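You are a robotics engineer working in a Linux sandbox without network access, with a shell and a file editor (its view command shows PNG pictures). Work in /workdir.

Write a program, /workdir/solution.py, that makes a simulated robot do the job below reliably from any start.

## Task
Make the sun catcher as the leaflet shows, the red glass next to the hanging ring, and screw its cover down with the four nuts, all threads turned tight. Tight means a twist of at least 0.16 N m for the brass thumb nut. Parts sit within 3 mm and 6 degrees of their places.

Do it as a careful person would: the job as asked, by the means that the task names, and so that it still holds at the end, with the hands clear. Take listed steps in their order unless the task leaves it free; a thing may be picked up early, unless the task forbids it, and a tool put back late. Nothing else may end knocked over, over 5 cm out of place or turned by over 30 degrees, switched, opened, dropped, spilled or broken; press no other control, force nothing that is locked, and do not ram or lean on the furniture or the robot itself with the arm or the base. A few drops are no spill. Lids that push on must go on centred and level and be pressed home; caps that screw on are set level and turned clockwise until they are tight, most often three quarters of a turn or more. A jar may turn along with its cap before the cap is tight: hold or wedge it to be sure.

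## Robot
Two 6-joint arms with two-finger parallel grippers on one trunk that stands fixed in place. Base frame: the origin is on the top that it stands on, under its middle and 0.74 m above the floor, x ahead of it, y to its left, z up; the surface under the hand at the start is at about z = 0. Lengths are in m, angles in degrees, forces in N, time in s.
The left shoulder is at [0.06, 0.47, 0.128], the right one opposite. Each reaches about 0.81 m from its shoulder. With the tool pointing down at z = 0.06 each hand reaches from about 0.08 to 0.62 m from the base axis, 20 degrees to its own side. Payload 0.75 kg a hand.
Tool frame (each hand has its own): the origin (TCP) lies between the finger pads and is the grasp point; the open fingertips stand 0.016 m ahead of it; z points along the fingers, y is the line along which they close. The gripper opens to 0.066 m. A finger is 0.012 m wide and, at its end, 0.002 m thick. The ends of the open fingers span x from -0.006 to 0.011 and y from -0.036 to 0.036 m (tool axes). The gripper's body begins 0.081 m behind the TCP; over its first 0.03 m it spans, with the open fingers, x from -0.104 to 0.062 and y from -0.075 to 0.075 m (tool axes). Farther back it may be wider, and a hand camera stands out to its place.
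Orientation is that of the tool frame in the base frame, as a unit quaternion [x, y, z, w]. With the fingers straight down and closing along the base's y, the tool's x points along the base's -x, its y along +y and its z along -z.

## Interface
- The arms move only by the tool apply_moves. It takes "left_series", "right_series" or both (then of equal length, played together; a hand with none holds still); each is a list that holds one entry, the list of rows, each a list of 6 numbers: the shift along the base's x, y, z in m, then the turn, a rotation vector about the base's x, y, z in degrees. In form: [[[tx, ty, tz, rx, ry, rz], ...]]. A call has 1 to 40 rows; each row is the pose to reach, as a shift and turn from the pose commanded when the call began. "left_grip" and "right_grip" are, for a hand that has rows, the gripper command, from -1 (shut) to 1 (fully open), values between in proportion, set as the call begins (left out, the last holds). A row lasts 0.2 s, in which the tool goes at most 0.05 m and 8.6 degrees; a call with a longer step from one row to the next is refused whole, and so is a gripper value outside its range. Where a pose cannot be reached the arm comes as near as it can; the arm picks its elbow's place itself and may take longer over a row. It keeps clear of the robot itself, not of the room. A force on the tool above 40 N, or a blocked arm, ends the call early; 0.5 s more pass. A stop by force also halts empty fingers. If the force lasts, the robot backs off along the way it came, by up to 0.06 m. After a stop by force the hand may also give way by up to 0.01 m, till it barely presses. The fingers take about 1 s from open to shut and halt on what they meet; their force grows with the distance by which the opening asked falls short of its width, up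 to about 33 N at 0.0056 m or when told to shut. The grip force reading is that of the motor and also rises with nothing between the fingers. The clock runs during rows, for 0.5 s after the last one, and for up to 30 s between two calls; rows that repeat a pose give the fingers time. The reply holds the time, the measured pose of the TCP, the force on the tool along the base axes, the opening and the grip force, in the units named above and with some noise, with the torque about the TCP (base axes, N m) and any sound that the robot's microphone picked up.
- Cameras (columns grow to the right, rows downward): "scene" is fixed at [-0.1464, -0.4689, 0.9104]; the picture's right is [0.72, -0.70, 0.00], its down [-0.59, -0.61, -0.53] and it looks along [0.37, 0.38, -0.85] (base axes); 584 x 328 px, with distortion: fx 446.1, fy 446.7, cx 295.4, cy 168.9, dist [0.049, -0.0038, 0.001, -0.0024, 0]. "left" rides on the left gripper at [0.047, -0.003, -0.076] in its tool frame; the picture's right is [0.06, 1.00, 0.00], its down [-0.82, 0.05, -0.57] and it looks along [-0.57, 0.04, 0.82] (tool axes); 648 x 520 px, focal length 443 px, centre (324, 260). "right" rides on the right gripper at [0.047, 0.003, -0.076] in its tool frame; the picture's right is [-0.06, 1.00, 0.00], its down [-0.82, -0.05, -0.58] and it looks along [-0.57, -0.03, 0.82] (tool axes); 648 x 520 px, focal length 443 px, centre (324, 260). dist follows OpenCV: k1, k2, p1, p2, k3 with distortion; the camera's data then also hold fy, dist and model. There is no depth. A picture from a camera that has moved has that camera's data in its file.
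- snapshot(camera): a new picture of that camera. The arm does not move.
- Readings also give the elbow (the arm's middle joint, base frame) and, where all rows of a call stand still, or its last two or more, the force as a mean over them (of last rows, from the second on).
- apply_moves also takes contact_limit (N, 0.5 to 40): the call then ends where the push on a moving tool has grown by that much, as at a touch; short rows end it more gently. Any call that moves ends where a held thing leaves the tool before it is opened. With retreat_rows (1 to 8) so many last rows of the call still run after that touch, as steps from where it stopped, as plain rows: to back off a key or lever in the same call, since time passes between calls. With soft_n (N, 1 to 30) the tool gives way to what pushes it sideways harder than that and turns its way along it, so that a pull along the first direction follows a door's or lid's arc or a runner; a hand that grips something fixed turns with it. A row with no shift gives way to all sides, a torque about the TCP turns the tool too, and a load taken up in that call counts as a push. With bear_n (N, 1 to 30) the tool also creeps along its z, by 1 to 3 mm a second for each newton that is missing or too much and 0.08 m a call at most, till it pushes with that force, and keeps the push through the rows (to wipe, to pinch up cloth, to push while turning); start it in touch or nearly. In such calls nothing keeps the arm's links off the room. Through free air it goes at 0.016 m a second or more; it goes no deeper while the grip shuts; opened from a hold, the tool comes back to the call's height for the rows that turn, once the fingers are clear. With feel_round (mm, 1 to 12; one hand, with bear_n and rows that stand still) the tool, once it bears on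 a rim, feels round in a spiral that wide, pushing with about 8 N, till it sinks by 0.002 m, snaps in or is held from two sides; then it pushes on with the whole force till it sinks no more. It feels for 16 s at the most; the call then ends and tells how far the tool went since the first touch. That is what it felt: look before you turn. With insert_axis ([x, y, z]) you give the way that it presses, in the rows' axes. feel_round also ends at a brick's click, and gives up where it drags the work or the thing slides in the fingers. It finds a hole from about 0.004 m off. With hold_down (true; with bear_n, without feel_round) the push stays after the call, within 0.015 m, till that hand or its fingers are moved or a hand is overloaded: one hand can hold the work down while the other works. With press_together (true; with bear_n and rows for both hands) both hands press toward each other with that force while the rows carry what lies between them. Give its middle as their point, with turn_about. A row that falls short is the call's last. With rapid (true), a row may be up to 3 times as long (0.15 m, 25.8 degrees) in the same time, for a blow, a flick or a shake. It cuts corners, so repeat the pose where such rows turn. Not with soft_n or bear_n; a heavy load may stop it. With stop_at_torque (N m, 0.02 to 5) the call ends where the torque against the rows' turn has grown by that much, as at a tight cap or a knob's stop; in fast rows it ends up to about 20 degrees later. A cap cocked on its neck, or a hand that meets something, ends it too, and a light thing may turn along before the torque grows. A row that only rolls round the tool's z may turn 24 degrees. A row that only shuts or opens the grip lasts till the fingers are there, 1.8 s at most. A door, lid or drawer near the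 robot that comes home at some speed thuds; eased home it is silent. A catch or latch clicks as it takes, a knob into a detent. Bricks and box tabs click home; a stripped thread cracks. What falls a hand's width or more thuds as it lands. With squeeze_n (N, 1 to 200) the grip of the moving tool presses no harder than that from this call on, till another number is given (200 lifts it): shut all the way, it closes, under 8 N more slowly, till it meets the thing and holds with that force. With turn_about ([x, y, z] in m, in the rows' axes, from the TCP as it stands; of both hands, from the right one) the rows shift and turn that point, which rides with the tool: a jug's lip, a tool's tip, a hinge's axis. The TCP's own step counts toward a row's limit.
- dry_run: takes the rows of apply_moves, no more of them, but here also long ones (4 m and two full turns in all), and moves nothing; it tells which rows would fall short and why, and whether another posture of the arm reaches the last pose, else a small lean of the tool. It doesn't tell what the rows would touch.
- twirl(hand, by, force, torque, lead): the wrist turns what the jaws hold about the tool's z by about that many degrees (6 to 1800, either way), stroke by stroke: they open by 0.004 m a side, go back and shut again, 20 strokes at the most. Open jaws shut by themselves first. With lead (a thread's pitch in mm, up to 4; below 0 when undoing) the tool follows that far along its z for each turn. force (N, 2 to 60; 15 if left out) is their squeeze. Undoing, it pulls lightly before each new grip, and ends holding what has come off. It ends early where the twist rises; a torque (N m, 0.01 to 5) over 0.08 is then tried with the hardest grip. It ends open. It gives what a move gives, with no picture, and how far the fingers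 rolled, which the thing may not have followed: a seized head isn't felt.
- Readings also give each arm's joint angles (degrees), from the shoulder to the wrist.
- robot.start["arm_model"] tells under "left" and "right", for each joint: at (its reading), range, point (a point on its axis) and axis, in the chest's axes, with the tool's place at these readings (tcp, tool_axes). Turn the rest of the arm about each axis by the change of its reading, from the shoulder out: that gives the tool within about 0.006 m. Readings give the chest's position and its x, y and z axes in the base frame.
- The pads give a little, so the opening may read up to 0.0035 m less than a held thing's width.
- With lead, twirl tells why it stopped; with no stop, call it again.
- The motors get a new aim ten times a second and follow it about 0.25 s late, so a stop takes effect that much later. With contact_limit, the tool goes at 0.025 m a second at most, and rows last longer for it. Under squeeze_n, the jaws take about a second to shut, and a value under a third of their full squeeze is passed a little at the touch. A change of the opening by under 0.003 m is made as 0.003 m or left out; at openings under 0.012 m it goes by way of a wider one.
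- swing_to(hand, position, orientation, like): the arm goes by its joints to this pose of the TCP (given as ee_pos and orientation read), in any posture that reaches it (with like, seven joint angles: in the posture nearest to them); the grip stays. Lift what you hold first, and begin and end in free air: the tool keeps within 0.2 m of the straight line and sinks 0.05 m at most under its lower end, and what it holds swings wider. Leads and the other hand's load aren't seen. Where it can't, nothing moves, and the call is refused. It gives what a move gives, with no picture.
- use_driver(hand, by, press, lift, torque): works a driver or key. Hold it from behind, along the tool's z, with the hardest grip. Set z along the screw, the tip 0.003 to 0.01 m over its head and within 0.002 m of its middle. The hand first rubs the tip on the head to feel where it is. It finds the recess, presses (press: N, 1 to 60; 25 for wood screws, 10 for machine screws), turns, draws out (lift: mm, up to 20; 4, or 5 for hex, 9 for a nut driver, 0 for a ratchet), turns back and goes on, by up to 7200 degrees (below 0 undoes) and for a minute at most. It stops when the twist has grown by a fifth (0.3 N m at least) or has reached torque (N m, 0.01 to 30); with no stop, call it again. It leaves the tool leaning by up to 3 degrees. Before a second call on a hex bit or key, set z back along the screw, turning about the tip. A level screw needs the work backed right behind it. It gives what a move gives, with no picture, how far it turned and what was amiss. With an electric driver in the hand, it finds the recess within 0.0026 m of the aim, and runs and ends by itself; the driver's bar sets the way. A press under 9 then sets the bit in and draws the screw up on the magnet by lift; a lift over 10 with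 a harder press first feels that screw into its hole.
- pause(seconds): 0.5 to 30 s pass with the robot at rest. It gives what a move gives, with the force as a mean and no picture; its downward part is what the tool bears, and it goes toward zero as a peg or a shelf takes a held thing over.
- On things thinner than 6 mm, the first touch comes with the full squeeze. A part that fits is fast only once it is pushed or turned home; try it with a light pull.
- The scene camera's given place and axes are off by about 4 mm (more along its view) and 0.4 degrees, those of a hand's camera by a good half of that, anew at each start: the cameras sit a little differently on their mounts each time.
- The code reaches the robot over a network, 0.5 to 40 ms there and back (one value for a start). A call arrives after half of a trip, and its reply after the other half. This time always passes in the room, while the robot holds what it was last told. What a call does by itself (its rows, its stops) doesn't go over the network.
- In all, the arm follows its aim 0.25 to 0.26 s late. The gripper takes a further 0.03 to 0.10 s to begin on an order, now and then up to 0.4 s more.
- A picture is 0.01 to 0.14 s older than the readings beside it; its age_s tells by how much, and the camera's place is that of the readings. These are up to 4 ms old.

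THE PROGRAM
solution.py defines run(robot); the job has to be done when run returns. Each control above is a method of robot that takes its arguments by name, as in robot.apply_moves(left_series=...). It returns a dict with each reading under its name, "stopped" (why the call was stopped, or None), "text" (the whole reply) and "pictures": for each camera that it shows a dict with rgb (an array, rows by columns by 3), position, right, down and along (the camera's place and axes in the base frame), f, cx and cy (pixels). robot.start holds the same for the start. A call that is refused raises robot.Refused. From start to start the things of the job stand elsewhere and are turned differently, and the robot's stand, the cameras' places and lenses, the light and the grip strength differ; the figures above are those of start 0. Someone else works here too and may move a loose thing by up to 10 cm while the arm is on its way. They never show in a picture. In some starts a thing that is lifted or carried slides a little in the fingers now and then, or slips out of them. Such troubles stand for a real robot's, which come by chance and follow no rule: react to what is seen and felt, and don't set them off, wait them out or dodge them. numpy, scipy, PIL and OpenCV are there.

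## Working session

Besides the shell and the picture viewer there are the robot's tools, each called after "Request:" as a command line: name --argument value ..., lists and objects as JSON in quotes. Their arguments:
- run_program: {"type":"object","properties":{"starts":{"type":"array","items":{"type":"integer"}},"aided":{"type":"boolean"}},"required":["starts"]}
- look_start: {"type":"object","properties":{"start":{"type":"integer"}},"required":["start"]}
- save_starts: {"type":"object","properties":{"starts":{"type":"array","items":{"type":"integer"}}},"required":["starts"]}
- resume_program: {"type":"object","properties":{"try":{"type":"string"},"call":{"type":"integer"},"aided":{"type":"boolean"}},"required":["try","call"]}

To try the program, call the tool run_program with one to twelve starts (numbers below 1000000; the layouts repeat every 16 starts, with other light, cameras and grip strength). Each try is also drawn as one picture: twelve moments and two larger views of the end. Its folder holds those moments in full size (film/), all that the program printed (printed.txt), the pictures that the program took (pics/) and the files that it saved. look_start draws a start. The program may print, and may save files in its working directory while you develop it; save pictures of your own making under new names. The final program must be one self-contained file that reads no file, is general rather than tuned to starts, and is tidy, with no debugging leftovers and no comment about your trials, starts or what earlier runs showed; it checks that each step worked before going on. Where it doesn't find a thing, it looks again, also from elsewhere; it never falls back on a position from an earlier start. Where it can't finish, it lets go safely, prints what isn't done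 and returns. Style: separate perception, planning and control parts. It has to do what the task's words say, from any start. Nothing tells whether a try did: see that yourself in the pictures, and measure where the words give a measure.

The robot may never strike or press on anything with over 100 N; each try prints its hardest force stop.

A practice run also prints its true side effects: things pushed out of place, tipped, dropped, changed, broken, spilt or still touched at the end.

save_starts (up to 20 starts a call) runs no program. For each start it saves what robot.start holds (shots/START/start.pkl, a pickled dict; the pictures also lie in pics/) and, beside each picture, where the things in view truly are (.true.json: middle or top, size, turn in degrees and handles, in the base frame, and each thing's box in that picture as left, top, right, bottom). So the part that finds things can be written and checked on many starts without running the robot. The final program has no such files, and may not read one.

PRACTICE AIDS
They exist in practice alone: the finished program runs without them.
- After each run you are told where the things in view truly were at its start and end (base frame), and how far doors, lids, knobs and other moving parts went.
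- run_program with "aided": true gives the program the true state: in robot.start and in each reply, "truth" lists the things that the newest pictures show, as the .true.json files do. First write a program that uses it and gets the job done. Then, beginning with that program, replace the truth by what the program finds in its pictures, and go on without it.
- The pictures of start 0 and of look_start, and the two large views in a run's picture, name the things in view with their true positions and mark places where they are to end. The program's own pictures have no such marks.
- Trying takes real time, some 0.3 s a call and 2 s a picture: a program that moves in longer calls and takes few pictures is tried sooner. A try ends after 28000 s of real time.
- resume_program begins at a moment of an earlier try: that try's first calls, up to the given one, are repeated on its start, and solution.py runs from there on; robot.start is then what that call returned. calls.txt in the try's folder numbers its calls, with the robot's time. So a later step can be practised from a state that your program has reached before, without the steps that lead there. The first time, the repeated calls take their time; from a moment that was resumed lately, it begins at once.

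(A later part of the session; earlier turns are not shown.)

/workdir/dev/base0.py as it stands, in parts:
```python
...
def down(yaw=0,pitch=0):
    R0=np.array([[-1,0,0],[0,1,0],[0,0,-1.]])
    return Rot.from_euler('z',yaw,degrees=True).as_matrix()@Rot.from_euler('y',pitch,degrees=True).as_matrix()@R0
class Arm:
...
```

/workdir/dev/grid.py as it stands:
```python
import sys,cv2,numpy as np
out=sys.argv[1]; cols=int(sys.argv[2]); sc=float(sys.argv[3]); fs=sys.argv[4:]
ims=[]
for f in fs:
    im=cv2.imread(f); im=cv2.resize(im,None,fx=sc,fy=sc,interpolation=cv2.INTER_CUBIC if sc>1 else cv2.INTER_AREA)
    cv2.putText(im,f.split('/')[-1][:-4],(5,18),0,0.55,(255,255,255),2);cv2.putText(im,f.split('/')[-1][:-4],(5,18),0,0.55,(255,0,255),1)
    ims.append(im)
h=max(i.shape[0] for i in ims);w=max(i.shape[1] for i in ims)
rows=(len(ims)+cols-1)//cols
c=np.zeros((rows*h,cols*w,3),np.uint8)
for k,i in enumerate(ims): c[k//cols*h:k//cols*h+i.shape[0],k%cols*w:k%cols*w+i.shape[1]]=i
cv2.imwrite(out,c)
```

View /workdir/dev/a.png

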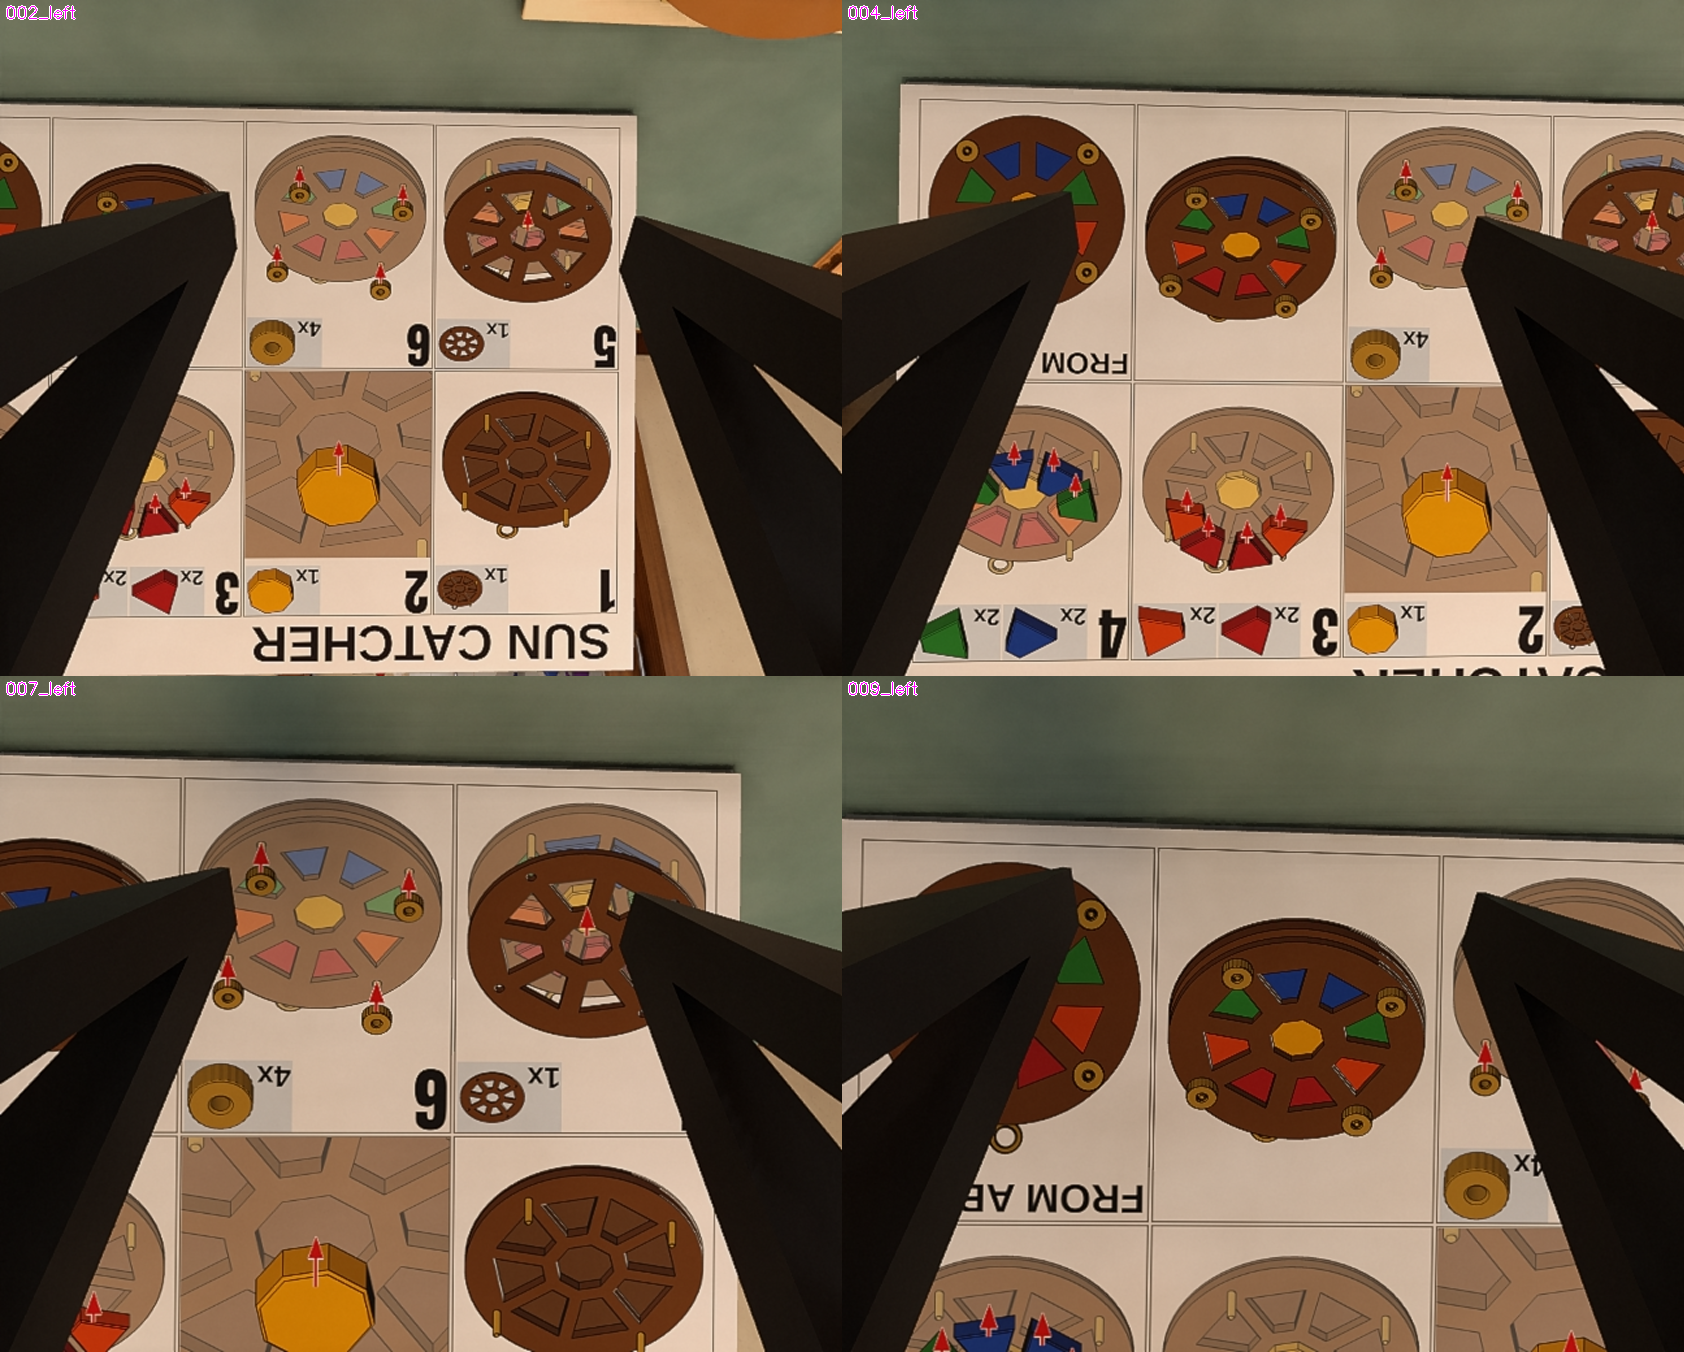

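View /workdir/dev/b.png

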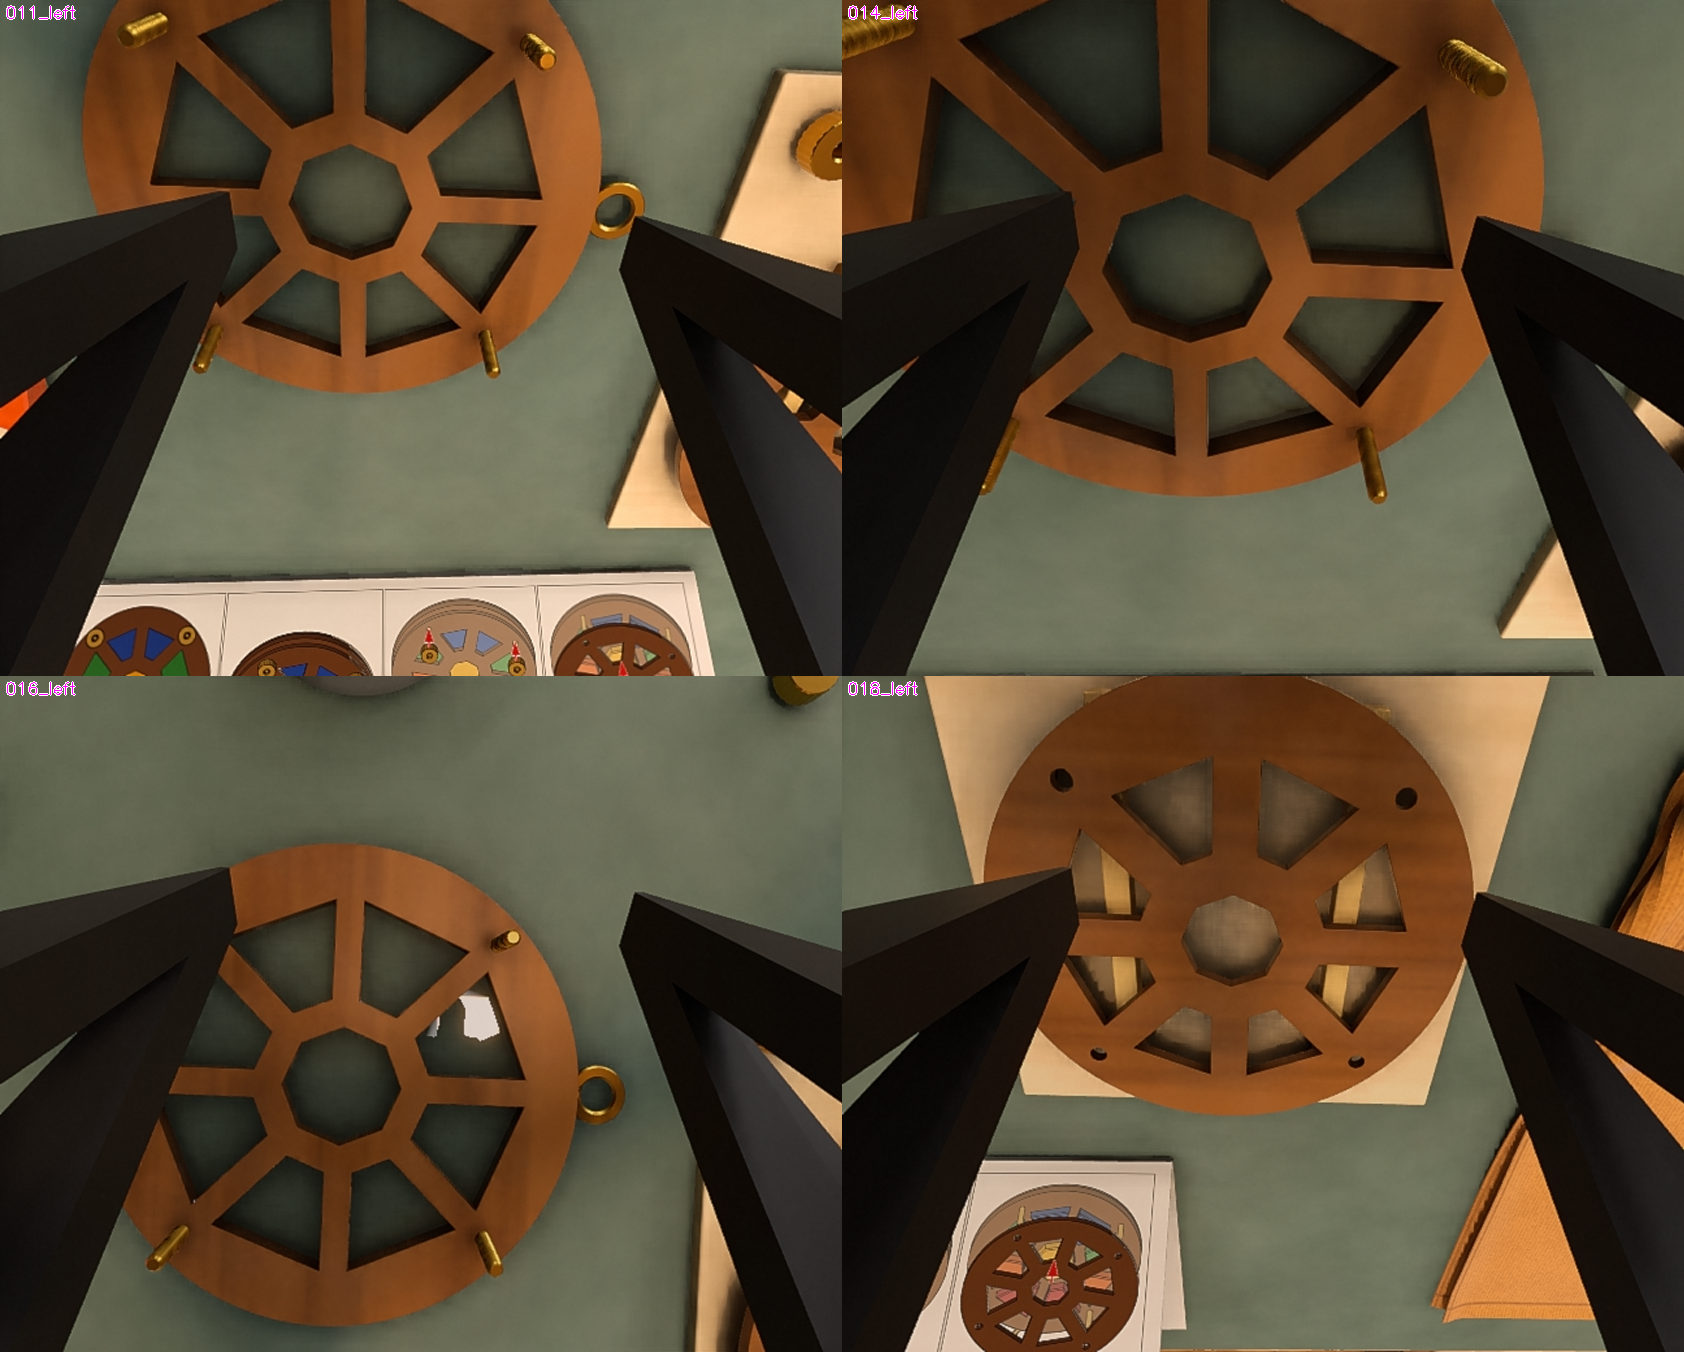

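View /workdir/dev/c.png

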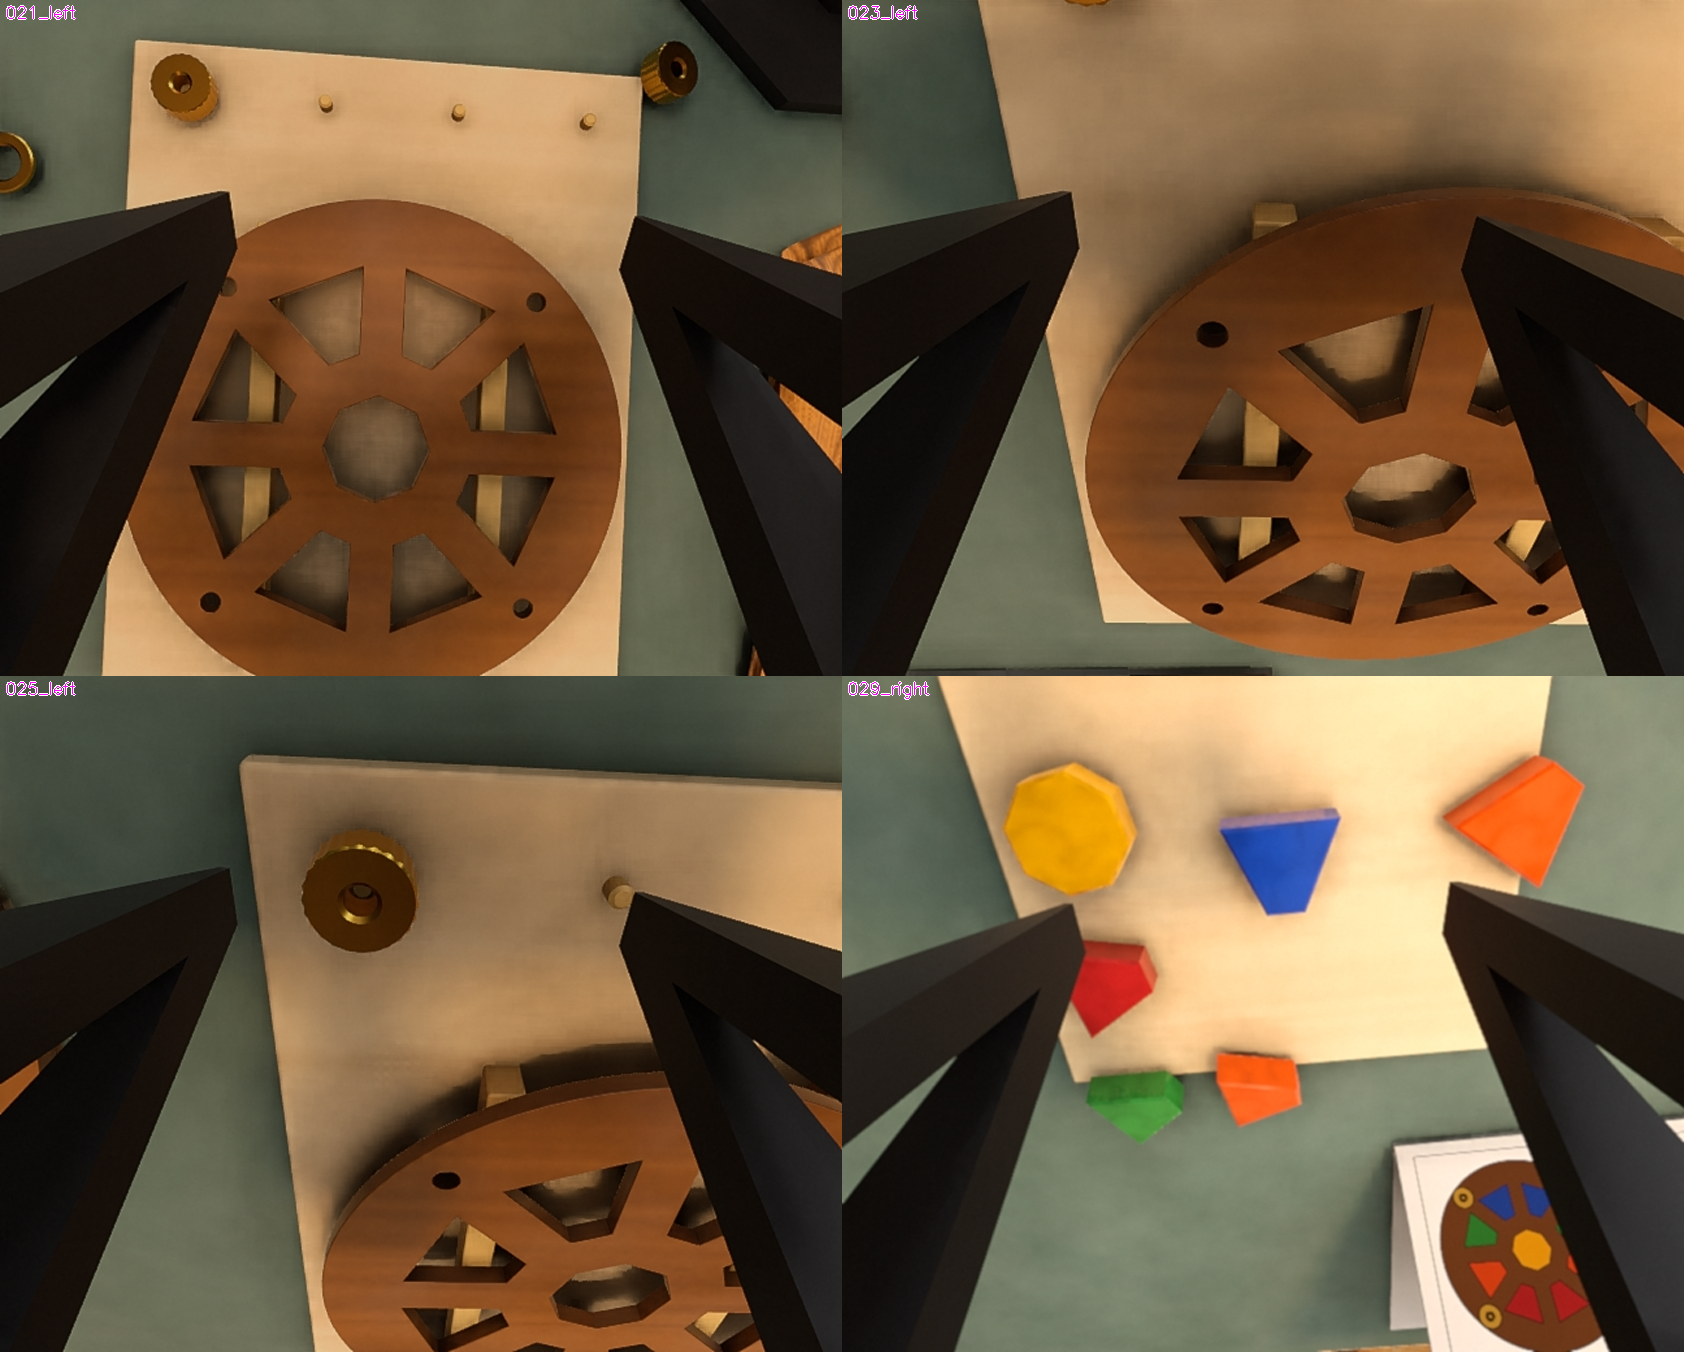

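View /workdir/dev/d.png

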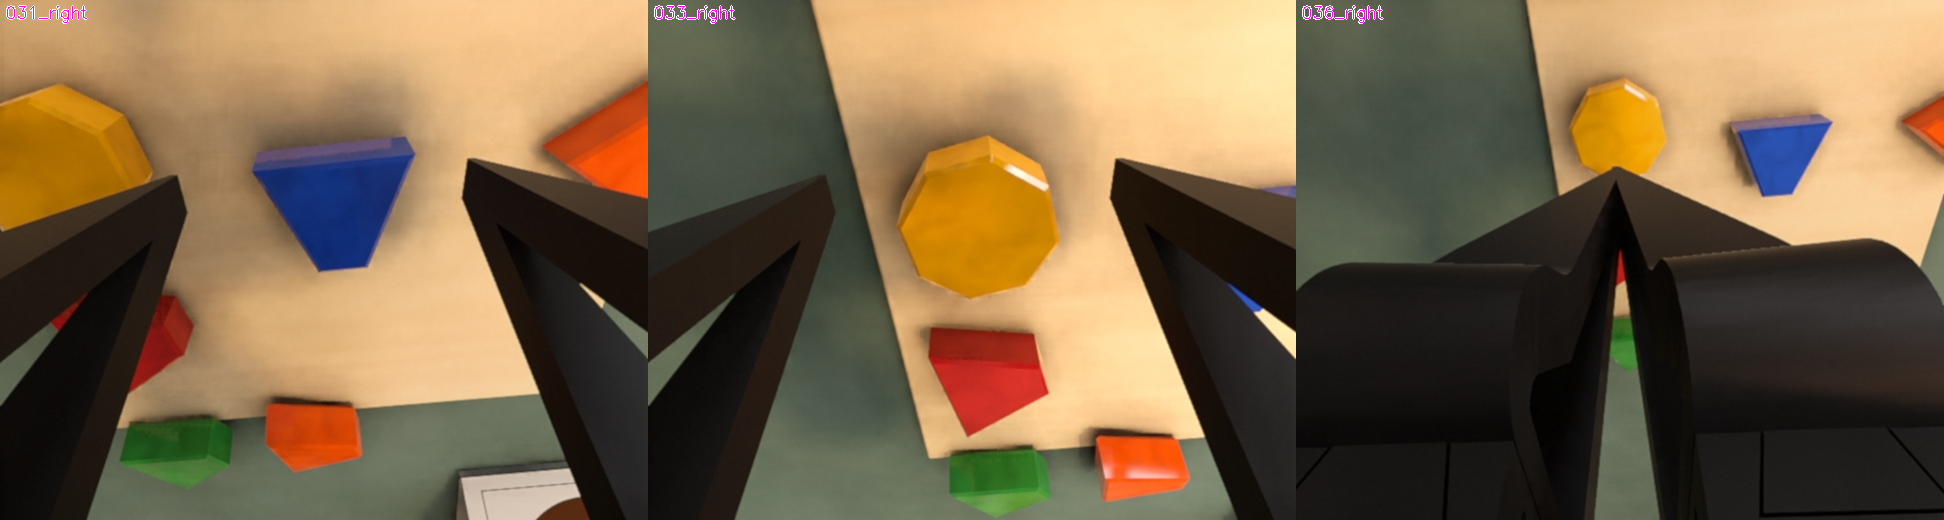

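```bash
cd /workdir; cat dev/base0.py > solution.py; cat >> solution.py <<'E'
def run(robot):
    L=Arm(robot,'left');R=Arm(robot,'right')
    log=[]
    rng=np.random.default_rng(0)
    def go(a,p,Rm,tag='',**kw):
        o=a.go(p,Rm,verbose=False,**kw); o.pop('truth',None)
        log.append(dict(kind='move',side=a.side,p=np.array(p),R=Rm,o=o,tag=tag)); return o
    def snap(a):
        o=robot.snapshot(camera=a.side); log.append(dict(kind='snap',side=a.side,o=o)); return o
    go(L,[0.25,0.3,0.2],down(0))
    p0=np.array([0.2,0.0,0.08])
    go(R,p0+[0,0,.08],down(0))
    go(R,p0,down(0),'creep',hold=0)
    for i in range(5):
        o=robot.pause(seconds=0.5 if i<3 else 4); log.append(dict(kind='move',side='right',p=p0,R=down(0),o=o,tag='creep'))
    snap(R)
    for ax in range(3):
        for v in list(range(2,13,2))+list(range(10,-13,-2))+list(range(-10,1,2)):
            p=p0.copy();p[ax]+=v/1000
            go(R,p,down(0),'ax%d'%ax,hold=0)
            if v in(12,-12):snap(R)
    for a,other in((R,None),(L,R)):
        if other: go(R,[0.25,-0.1,0.2],down(0));go(R,[0.25,-0.3,0.2],down(0))
        for i in range(24):
            yaw=(-30+ rng.uniform(-110,110)) if a is L else (30+rng.uniform(-110,110))
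            z=rng.uniform(0.075,0.17)
            off=rng.uniform(0.0,0.04)+0.3*(z-0.07)
            p=np.array([0.208-off*np.cos(np.radians(yaw)),0.014-off*np.sin(np.radians(yaw)),z])+[*rng.uniform(-.03,.03,2),0]
            if i==0: go(a,[p[0],p[1],0.2],down(0))
            go(a,p,down(yaw,rng.uniform(-3,15)),'rand',hold=1)
            snap(a)
    pickle.dump((robot.start,log),open('log.pkl','wb'))
E
```

```text
(no output)
```

Request:
run_program --starts '[0]'

```text
start 0: the program ran to its end; ended at 213 s after 187 calls; force stops 0; side effects: none; picture: runs/004_start0/film.png
truly, at the start (base frame, m): round pocket frame middle [0.208, 0.014, 0.02], turned 0.0 degrees; amber glass sun middle [0.285, -0.32, 0.017], turned -80.0 degrees; orange glass wedge middle [0.294, -0.152, 0.017], turned -37.0 degrees; red glass wedge middle [0.348, -0.32, 0.017], turned -79.0 degrees; red glass wedge middle [0.099, -0.236, 0.009], turned -82.0 degrees; orange glass wedge middle [0.416, -0.26, 0.016], turned -84.0 degrees; green glass wedge middle [0.106, -0.162, 0.009], turned 64.0 degrees; blue glass wedge middle [0.305, -0.243, 0.017], turned -180.0 degrees; blue glass wedge middle [0.152, -0.369, 0.012], turned 136.0 degrees; green glass wedge middle [0.42, -0.32, 0.015], turned -68.0 degrees; fretted cover middle [0.313, 0.26, 0.023], turned -90.0 degrees; brass thumb nut middle [0.154, 0.375, 0.008], turned -124.0 degrees; brass thumb nut middle [0.079, 0.28, 0.007], turned 77.0 degrees; brass thumb nut middle [0.029, 0.188, 0.007], turned -143.0 degrees; brass thumb nut middle [0.177, 0.179, 0.015], turned -90.0 degrees; sun catcher leaflet middle [0.567, 0.021, 0.133], turned -89.0 degrees
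truly, at the end (base frame, m): round pocket frame middle [0.192, 0.025, 0.02], turned -51.0 degrees; amber glass sun middle [0.285, -0.32, 0.017], turned -80.0 degrees; orange glass wedge middle [0.294, -0.152, 0.017], turned -37.0 degrees; red glass wedge middle [0.348, -0.32, 0.017], turned -79.0 degrees; red glass wedge middle [0.099, -0.236, 0.009], turned -82.0 degrees; orange glass wedge middle [0.416, -0.26, 0.016], turned -84.0 degrees; green glass wedge middle [0.106, -0.162, 0.009], turned 64.0 degrees; blue glass wedge middle [0.305, -0.243, 0.017], turned -180.0 degrees; blue glass wedge middle [0.152, -0.369, 0.012], turned 136.0 degrees; green glass wedge middle [0.42, -0.32, 0.015], turned -68.0 degrees; fretted cover middle [0.313, 0.26, 0.023], turned -90.0 degrees; brass thumb nut middle [0.154, 0.375, 0.008], turned -124.0 degrees; brass thumb nut middle [0.079, 0.28, 0.007], turned 77.0 degrees; brass thumb nut middle [0.029, 0.188, 0.007], turned -143.0 degrees; brass thumb nut middle [0.177, 0.179, 0.015], turned -90.0 degrees; slab glass board middle [0.285, -0.25, 0.004], turned -90.0 degrees
```

```bash
cd /workdir; cat > dev/an1.py <<'E'
import pickle,numpy as np
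from scipy.spatial.transform import Rotation as Rot
np.set_printoptions(linewidth=200,suppress=True)
st,log=pickle.load(open('runs/004_start0/log.pkl','rb'))
for e in log:
    if e['kind']=='move' and e['side']=='right' and e['tag']!='rand':
        o=e['o'];s=e['side']
        Rm=Rot.from_quat(o[s+'_orientation']).as_matrix()
        print(e['tag'],o['clock'],np.round((e['p']-[.2,0,.08])*1000),np.round((np.array(o[s+'_ee_pos'])-[.2,0,.08])*1000,1),np.round(Rot.from_matrix(Rm@e['R'].T).as_rotvec(degrees=True),1),o[s+'_joint angles'],o[s+'_wrist_force'])
E
python3 dev/an1.py; P=runs/004_start0/pics; python3 dev/grid.py dev/a.png 8 0.36 $(ls $P/*.png | tail -n +4)
```

```text
 5.3 [ 0.  0. 80.] [ 0.2 -4.4 73.2] [-0.7 -0.3  0.2] [73.4, 26.9, 0.0, 66.1, -0.5, 87.6, 73.3] [-2.1, -12.2, -2.6]
creep 6.2 [0. 0. 0.] [ 2.5 -1.8  1.8] [-0.1 -0.6  0.1] [73.3, 29.5, 0.0, 75.6, -0.6, 74.8, 73.3] [1.3, 1.3, 3.6]
creep 7.3 [0. 0. 0.] [ 2.4 -1.8  1. ] [-0.1 -0.6  0.1] [73.3, 29.5, 0.0, 75.7, -0.6, 74.7, 73.3] [2.0, 0.3, 3.3]
creep 8.3 [0. 0. 0.] [ 2.3 -1.9  0.8] [-0.1 -0.6  0.1] [73.3, 29.6, 0.0, 75.7, -0.6, 74.7, 73.3] [1.6, -0.5, 3.6]
creep 9.3 [0. 0. 0.] [ 2.3 -2.   0.5] [-0.1 -0.6  0.1] [73.3, 29.6, 0.0, 75.8, -0.6, 74.7, 73.3] [0.4, 1.2, 2.8]
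creep 13.8 [0. 0. 0.] [ 1.9 -2.2 -0.5] [-0.3 -0.6  0.1] [73.4, 29.6, 0.0, 75.9, -0.6, 74.6, 73.3] [1.1, 0.5, 2.9]
creep 18.4 [0. 0. 0.] [ 1.9 -2.5 -1.3] [-0.5 -0.5  0.1] [73.4, 29.7, 0.0, 75.9, -0.6, 74.6, 73.4] [0.3, -0.9, 1.3]
ax0 19.1 [2. 0. 0.] [ 1.9 -2.5 -1.4] [-0.5 -0.5  0.1] [73.4, 29.7, 0.0, 75.9, -0.6, 74.6, 73.4] [-1.0, -5.6, 0.6]
ax0 19.9 [4. 0. 0.] [ 1.9 -2.6 -1.7] [-0.5 -0.5  0.1] [73.4, 29.7, 0.0, 75.9, -0.6, 74.6, 73.4] [-3.0, -6.8, 0.8]
ax0 20.6 [6. 0. 0.] [ 2.6 -2.9 -1.5] [-0.5 -0.5  0.1] [73.3, 29.7, 0.0, 75.9, -0.6, 74.6, 73.3] [-2.3, -6.1, 0.0]
ax0 21.4 [8. 0. 0.] [ 4.8 -3.7 -2.6] [-0.5 -0.5  0.1] [73.0, 29.8, 0.0, 75.9, -0.6, 74.6, 73.0] [-3.2, -8.0, -0.3]
ax0 22.1 [10.  0.  0.] [ 5.7 -3.3 -2.3] [-0.7 -0.5  0.1] [72.9, 30.0, 0.0, 75.6, -0.6, 74.9, 72.9] [-5.3, -11.5, -1.4]
ax0 22.8 [12.  0.  0.] [ 7.4 -3.6 -2.2] [-0.7 -0.5  0.1] [72.7, 30.1, 0.0, 75.5, -0.6, 75.0, 72.7] [-4.5, -11.5, -0.2]
ax0 23.6 [10.  0.  0.] [ 7.5 -3.5 -2.5] [-0.7 -0.5  0.1] [72.7, 30.1, 0.0, 75.5, -0.6, 75.0, 72.7] [-2.4, -7.4, -0.4]
ax0 24.3 [8. 0. 0.] [ 7.5 -3.5 -2.6] [-0.7 -0.5  0.1] [72.7, 30.1, 0.0, 75.4, -0.6, 75.0, 72.7] [-2.5, -5.0, 0.2]
ax0 25.1 [6. 0. 0.] [ 7.5 -3.4 -2.6] [-0.7 -0.5  0. ] [72.7, 30.1, 0.0, 75.4, -0.6, 75.0, 72.8] [-0.1, -1.9, 0.4]
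ax0 25.8 [4. 0. 0.] [ 5.3 -2.4 -2.6] [-0.6 -0.5  0. ] [73.0, 30.2, 0.0, 75.4, -0.6, 74.9, 73.1] [2.3, 4.5, 1.8]
ax0 26.6 [2. 0. 0.] [ 4.8 -2.4 -3. ] [-0.6 -0.5 -0.1] [73.0, 30.2, 0.0, 75.5, -0.6, 74.8, 73.2] [2.2, 6.0, 1.1]
ax0 27.3 [0. 0. 0.] [ 2.  -2.8 -4.9] [-0.8 -0.3 -0.1] [73.3, 30.2, 0.0, 75.8, -0.6, 74.7, 73.5] [3.3, 8.3, 1.0]
ax0 28.0 [-2.  0.  0.] [ 0.  -2.4 -5.4] [-0.8 -0.3  0. ] [73.6, 30.2, 0.0, 75.9, -0.6, 74.6, 73.7] [2.5, 5.6, 0.5]
ax0 28.8 [-4.  0.  0.] [-2.3 -2.6 -6.7] [-1.  -0.3  0. ] [73.8, 30.2, 0.0, 76.2, -0.6, 74.5, 73.9] [4.1, 10.0, 0.5]
ax0 29.5 [-6.  0.  0.] [-4.4 -2.1 -7. ] [-1.  -0.5 -0.1] [74.1, 30.2, 0.0, 76.3, -0.8, 74.4, 74.4] [3.3, 9.2, 1.3]
ax0 30.2 [-8.  0.  0.] [-7.2 -2.8 -8.3] [-1.3 -0.5 -0.1] [74.4, 30.2, 0.0, 76.5, -0.8, 74.4, 74.7] [4.0, 11.6, -0.5]
ax0 31.0 [-10.   0.   0.] [-8.  -3.6 -9.3] [-1.5 -0.5 -0.1] [74.5, 30.2, 0.0, 76.7, -0.8, 74.4, 74.8] [4.4, 12.8, -0.6]
ax0 31.7 [-12.   0.   0.] [-9.3 -3.  -9.5] [-1.4 -0.5 -0.1] [74.7, 30.1, 0.0, 76.8, -0.8, 74.3, 75.0] [4.4, 11.0, -0.5]
ax0 32.5 [-10.   0.   0.] [-10.4  -3.6 -10.2] [-1.5 -0.3 -0.1] [74.8, 30.1, 0.0, 77.0, -0.8, 74.2, 75.1] [1.3, 5.2, -1.6]
ax0 33.2 [-8.  0.  0.] [-10.4  -3.8 -10. ] [-1.5 -0.3 -0.1] [74.8, 30.1, 0.0, 77.0, -0.8, 74.3, 75.1] [-1.3, 1.0, -1.8]
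ax0 33.9 [-6.  0.  0.] [-10.4  -3.9  -9.9] [-1.5 -0.3  0. ] [74.8, 30.1, 0.0, 77.0, -0.8, 74.3, 75.0] [-1.6, -0.4, -3.2]
ax0 34.7 [-4.  0.  0.] [-8.3 -4.3 -9.7] [-1.5 -0.3  0. ] [74.6, 30.1, 0.0, 77.0, -0.8, 74.3, 74.7] [0.3, 1.8, -1.4]
ax0 35.4 [-2.  0.  0.] [-6.6 -4.8 -9.3] [-1.5 -0.3  0.1] [74.3, 30.1, 0.0, 76.9, -0.8, 74.4, 74.4] [-2.2, -4.2, -2.7]
ax0 36.1 [0. 0. 0.] [-4.6 -3.8 -7.4] [-1.3 -0.5  0.1] [74.1, 30.0, 0.0, 76.5, -0.8, 74.6, 74.2] [-3.0, -9.2, -2.6]
ax1 36.9 [0. 2. 0.] [-4.1 -2.6 -5.5] [-1.1 -0.5  0.1] [74.1, 30.1, 0.0, 76.1, -0.8, 74.7, 74.2] [-3.0, -9.9, -2.7]
ax1 37.6 [0. 4. 0.] [-3.3 -0.2 -3.2] [-0.8 -0.6  0.1] [74.1, 30.2, 0.0, 75.4, -0.8, 75.0, 74.1] [-3.4, -12.0, -1.2]
ax1 38.4 [0. 6. 0.] [-2.5  1.6 -3.1] [-0.8 -0.6  0.1] [74.1, 30.6, 0.0, 74.7, -0.8, 75.2, 74.1] [-3.6, -12.7, -1.5]
ax1 39.1 [0. 8. 0.] [-1.9  3.7 -3.6] [-0.8 -0.6  0.1] [74.1, 31.1, 0.0, 74.0, -0.8, 75.6, 74.1] [-3.5, -11.9, -1.0]
ax1 39.8 [ 0. 10.  0.] [-1.5  5.3 -3.6] [-0.9 -0.6  0.1] [74.1, 31.4, 0.0, 73.4, -0.8, 75.8, 74.1] [-3.5, -12.5, -0.8]
ax1 40.6 [ 0. 12.  0.] [-0.6  7.9 -2.9] [-0.8 -0.6  0.1] [74.1, 32.0, 0.0, 72.3, -0.8, 76.4, 74.1] [-3.4, -11.8, -0.7]
ax1 41.3 [ 0. 10.  0.] [-0.5  8.3 -3.2] [-0.7 -0.6  0.1] [74.1, 32.0, 0.0, 72.4, -0.8, 76.2, 74.1] [2.5, 5.9, 1.7]
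ax1 42.1 [0. 8. 0.] [-1.4  6.5 -6.4] [-1.  -0.6  0.1] [74.1, 32.0, 0.0, 73.0, -0.8, 75.8, 74.1] [2.6, 9.4, 0.8]
ax1 42.8 [0. 6. 0.] [ -1.8   4.1 -10.8] [-1.4 -0.5  0.1] [74.1, 32.0, 0.0, 73.9, -0.8, 75.3, 74.1] [2.3, 12.5, -0.4]
ax1 43.5 [0. 4. 0.] [ -2.3   2.5 -13. ] [-1.5 -0.3  0.1] [74.1, 31.9, 0.0, 74.5, -0.8, 75.0, 74.1] [3.0, 14.8, -1.7]
ax1 44.3 [0. 2. 0.] [ -2.6   1.6 -12.5] [-1.5 -0.3  0.1] [74.1, 31.7, 0.0, 74.7, -0.8, 75.0, 74.2] [3.3, 13.7, -0.9]
ax1 45.0 [0. 0. 0.] [ -3.1  -0.5 -11.6] [-1.6 -0.5  0.1] [74.1, 31.2, 0.0, 75.4, -0.8, 74.8, 74.2] [3.8, 14.1, -0.6]
ax1 45.8 [ 0. -2.  0.] [ -3.6  -2.4 -11. ] [-1.6 -0.5  0.1] [74.1, 30.8, 0.0, 76.0, -0.8, 74.6, 74.2] [2.6, 13.8, -0.8]
ax1 46.5 [ 0. -4.  0.] [ -3.7  -4.7 -10.7] [-1.6 -0.5  0.1] [74.0, 30.3, 0.0, 76.7, -0.8, 74.4, 74.1] [2.9, 13.5, -0.8]
ax1 47.2 [ 0. -6.  0.] [-4.1 -7.  -9.9] [-1.5 -0.5  0.2] [74.0, 29.8, 0.0, 77.5, -0.8, 74.1, 74.0] [2.4, 13.6, -0.6]
ax1 48.0 [ 0. -8.  0.] [ -3.9  -8.6 -10.5] [-1.5 -0.5  0.1] [73.9, 29.5, 0.0, 78.1, -0.8, 73.8, 73.9] [3.8, 13.4, -0.6]
ax1 48.7 [  0. -10.   0.] [ -4.  -11.1  -9.8] [-1.5 -0.5  0.1] [73.8, 29.1, 0.0, 78.7, -0.8, 73.6, 73.9] [2.9, 12.6, -0.8]
ax1 49.4 [  0. -12.   0.] [ -3.7 -13.3  -9.1] [-1.5 -0.5  0.1] [73.7, 28.6, 0.0, 79.4, -0.8, 73.3, 73.8] [2.6, 13.3, 0.2]
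ax1 50.2 [  0. -10.   0.] [ -3.6 -13.4  -9. ] [-1.5 -0.5  0.1] [73.7, 28.6, 0.0, 79.4, -0.8, 73.3, 73.8] [0.9, 6.2, -1.7]
ax1 50.9 [ 0. -8.  0.] [ -3.6 -13.8  -8.8] [-1.6 -0.3  0.1] [73.7, 28.6, 0.0, 79.4, -0.8, 73.5, 73.8] [-1.8, -4.9, -3.6]
ax1 51.7 [ 0. -6.  0.] [ -3.  -11.6  -6.5] [-1.1 -0.5  0.1] [73.7, 28.6, 0.0, 78.8, -0.8, 73.6, 73.8] [-3.0, -7.5, -1.7]
ax1 52.4 [ 0. -4.  0.] [-2.2 -9.6 -3. ] [-0.9 -0.6  0.1] [73.7, 28.6, 0.0, 78.2, -0.8, 74.0, 73.8] [-3.4, -9.6, -1.3]
ax1 53.1 [ 0. -2.  0.] [-1.6 -7.3 -2.8] [-0.8 -0.6  0.1] [73.7, 29.0, 0.0, 77.4, -0.8, 74.2, 73.8] [-3.2, -11.5, -1.0]
ax1 53.9 [0. 0. 0.] [-1.3 -6.  -3. ] [-0.9 -0.6  0.1] [73.7, 29.3, 0.0, 77.0, -0.8, 74.4, 73.8] [-3.4, -11.9, -1.0]
ax2 54.6 [0. 0. 2.] [-0.8 -4.8 -1.4] [-0.9 -0.6  0.1] [73.7, 29.4, 0.0, 76.4, -0.8, 74.8, 73.8] [-3.6, -11.8, -1.5]
ax2 55.4 [0. 0. 4.] [-0.9 -5.1 -1.4] [-1.  -0.6  0.1] [73.7, 29.4, 0.0, 76.4, -0.8, 75.0, 73.8] [-0.9, -5.7, -1.1]
ax2 56.1 [0. 0. 6.] [-1.3 -5.8 -1.2] [-1.1 -0.6  0.1] [73.7, 29.4, 0.0, 76.4, -0.8, 75.2, 73.8] [-1.6, -5.4, -1.7]
ax2 56.8 [0. 0. 8.] [-1.1 -5.6  0.7] [-1.3 -0.5  0.1] [73.7, 29.4, 0.0, 76.0, -0.8, 75.7, 73.8] [-3.0, -7.3, -2.5]
ax2 57.6 [ 0.  0. 10.] [-1.3 -6.   1.2] [-1.4 -0.5  0.1] [73.7, 29.4, 0.0, 75.9, -0.8, 76.0, 73.8] [-1.7, -6.9, -3.9]
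ax2 58.3 [ 0.  0. 12.] [-1.3 -5.5  3.6] [-1.5 -0.3  0.1] [73.7, 29.4, 0.0, 75.4, -0.8, 76.5, 73.8] [-1.9, -6.2, -3.8]
ax2 59.1 [ 0.  0. 10.] [-1.2 -5.1  3.8] [-1.4 -0.6  0.1] [73.7, 29.4, 0.0, 75.4, -0.8, 76.4, 73.8] [0.1, -0.8, -0.7]
ax2 60.0 [0. 0. 8.] [-0.6 -3.7  3.9] [-0.9 -0.6  0.1] [73.7, 29.4, 0.0, 75.4, -0.8, 76.0, 73.8] [-0.6, 2.3, 1.0]
ax2 60.8 [0. 0. 6.] [-0.5 -2.6  3.8] [-0.6 -0.7  0.1] [73.7, 29.4, 0.0, 75.4, -0.8, 75.6, 73.8] [0.3, 1.1, 1.7]
ax2 61.5 [0. 0. 4.] [-0.1 -2.2  3.3] [-0.5 -0.8  0.1] [73.7, 29.4, 0.0, 75.5, -0.8, 75.3, 73.8] [0.9, 3.5, 2.6]
ax2 62.2 [0. 0. 2.] [ 0.1 -1.7  3.1] [-0.3 -0.8  0.1] [73.7, 29.4, 0.0, 75.5, -0.8, 75.1, 73.8] [0.6, 0.0, 3.2]
ax2 63.0 [0. 0. 0.] [ 0.2 -1.3  0.8] [-0.2 -0.8  0.1] [73.7, 29.5, 0.0, 75.7, -0.8, 74.7, 73.8] [-0.6, 1.9, 4.5]
ax2 63.7 [ 0.  0. -2.] [ 0.  -1.4  0. ] [-0.2 -0.8  0.1] [73.7, 29.5, 0.0, 75.9, -0.8, 74.6, 73.8] [1.6, 2.0, 3.7]
ax2 64.5 [ 0.  0. -4.] [ 0.  -1.4 -2.4] [-0.2 -0.8  0.1] [73.7, 29.6, 0.0, 76.2, -0.8, 74.1, 73.8] [1.4, 1.3, 4.2]
ax2 65.2 [ 0.  0. -6.] [ 0.2 -0.9 -4.6] [-0.1 -0.8  0.1] [73.7, 29.9, 0.0, 76.3, -0.8, 73.8, 73.8] [0.2, 0.5, 3.5]
ax2 65.9 [ 0.  0. -8.] [ 0.  -1.9 -6.8] [-0.2 -0.8  0.1] [73.7, 29.9, 0.0, 76.7, -0.8, 73.4, 73.8] [0.9, 1.1, 3.5]
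ax2 66.7 [  0.   0. -10.] [-0.2 -1.9 -8.2] [-0.1 -0.9  0.1] [73.7, 29.9, 0.0, 76.9, -0.9, 73.1, 73.8] [-0.1, 0.9, 4.1]
ax2 67.4 [  0.   0. -12.] [  0.1  -1.9 -10.2] [-0.2 -0.8  0.1] [73.7, 30.0, 0.0, 77.2, -0.9, 72.7, 73.8] [1.0, 1.1, 4.7]
ax2 68.2 [  0.   0. -10.] [  0.   -2.1 -10.4] [-0.2 -0.8  0.1] [73.7, 30.0, 0.0, 77.2, -0.9, 72.8, 73.8] [-0.6, 0.9, 2.4]
ax2 68.9 [ 0.  0. -8.] [ -0.5  -3.2 -10.7] [-0.6 -0.7  0.1] [73.7, 30.0, 0.0, 77.2, -0.9, 73.1, 73.8] [-0.9, -4.7, 0.0]
ax2 69.6 [ 0.  0. -6.] [ -0.7  -4.3 -10.5] [-0.9 -0.6  0.1] [73.7, 30.0, 0.0, 77.2, -0.9, 73.4, 73.8] [-1.1, -6.7, -1.3]
ax2 70.4 [ 0.  0. -4.] [ -1.2  -5.4 -10.4] [-1.1 -0.6  0.1] [73.7, 30.0, 0.0, 77.2, -0.9, 73.7, 73.8] [-1.6, -8.4, -1.6]
ax2 71.1 [ 0.  0. -2.] [ -1.1  -5.8 -10.4] [-1.3 -0.5  0.1] [73.7, 30.0, 0.0, 77.2, -0.9, 73.9, 73.8] [-1.6, -3.5, -2.5]
ax2 71.8 [0. 0. 0.] [-1.5 -6.4 -9.3] [-1.5 -0.5  0.1] [73.7, 30.0, 0.0, 77.0, -0.8, 74.4, 73.8] [-1.3, -6.6, -2.2]
 73.6 [-26.  23. 120.] [-24.2  20.3 116.9] [-0.9 -0.7  0. ] [77.1, 32.1, 0.0, 49.0, -0.8, 99.6, 76.9] [-2.6, -16.1, -6.4]
 147.0 [  50. -100.  120.] [  52.8 -108.2  108.9] [-1.4  0.7 11.9] [62.1, 11.1, 0.0, 83.2, -0.2, 87.3, 50.1] [4.9, 10.4, 1.6]
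 149.0 [  50. -300.  120.] [  52.8 -310.3  117.7] [-0.5  0.5 11.2] [39.7, -19.8, 0.0, 116.1, -0.1, 84.3, 28.4] [5.4, 5.5, 2.2]
```

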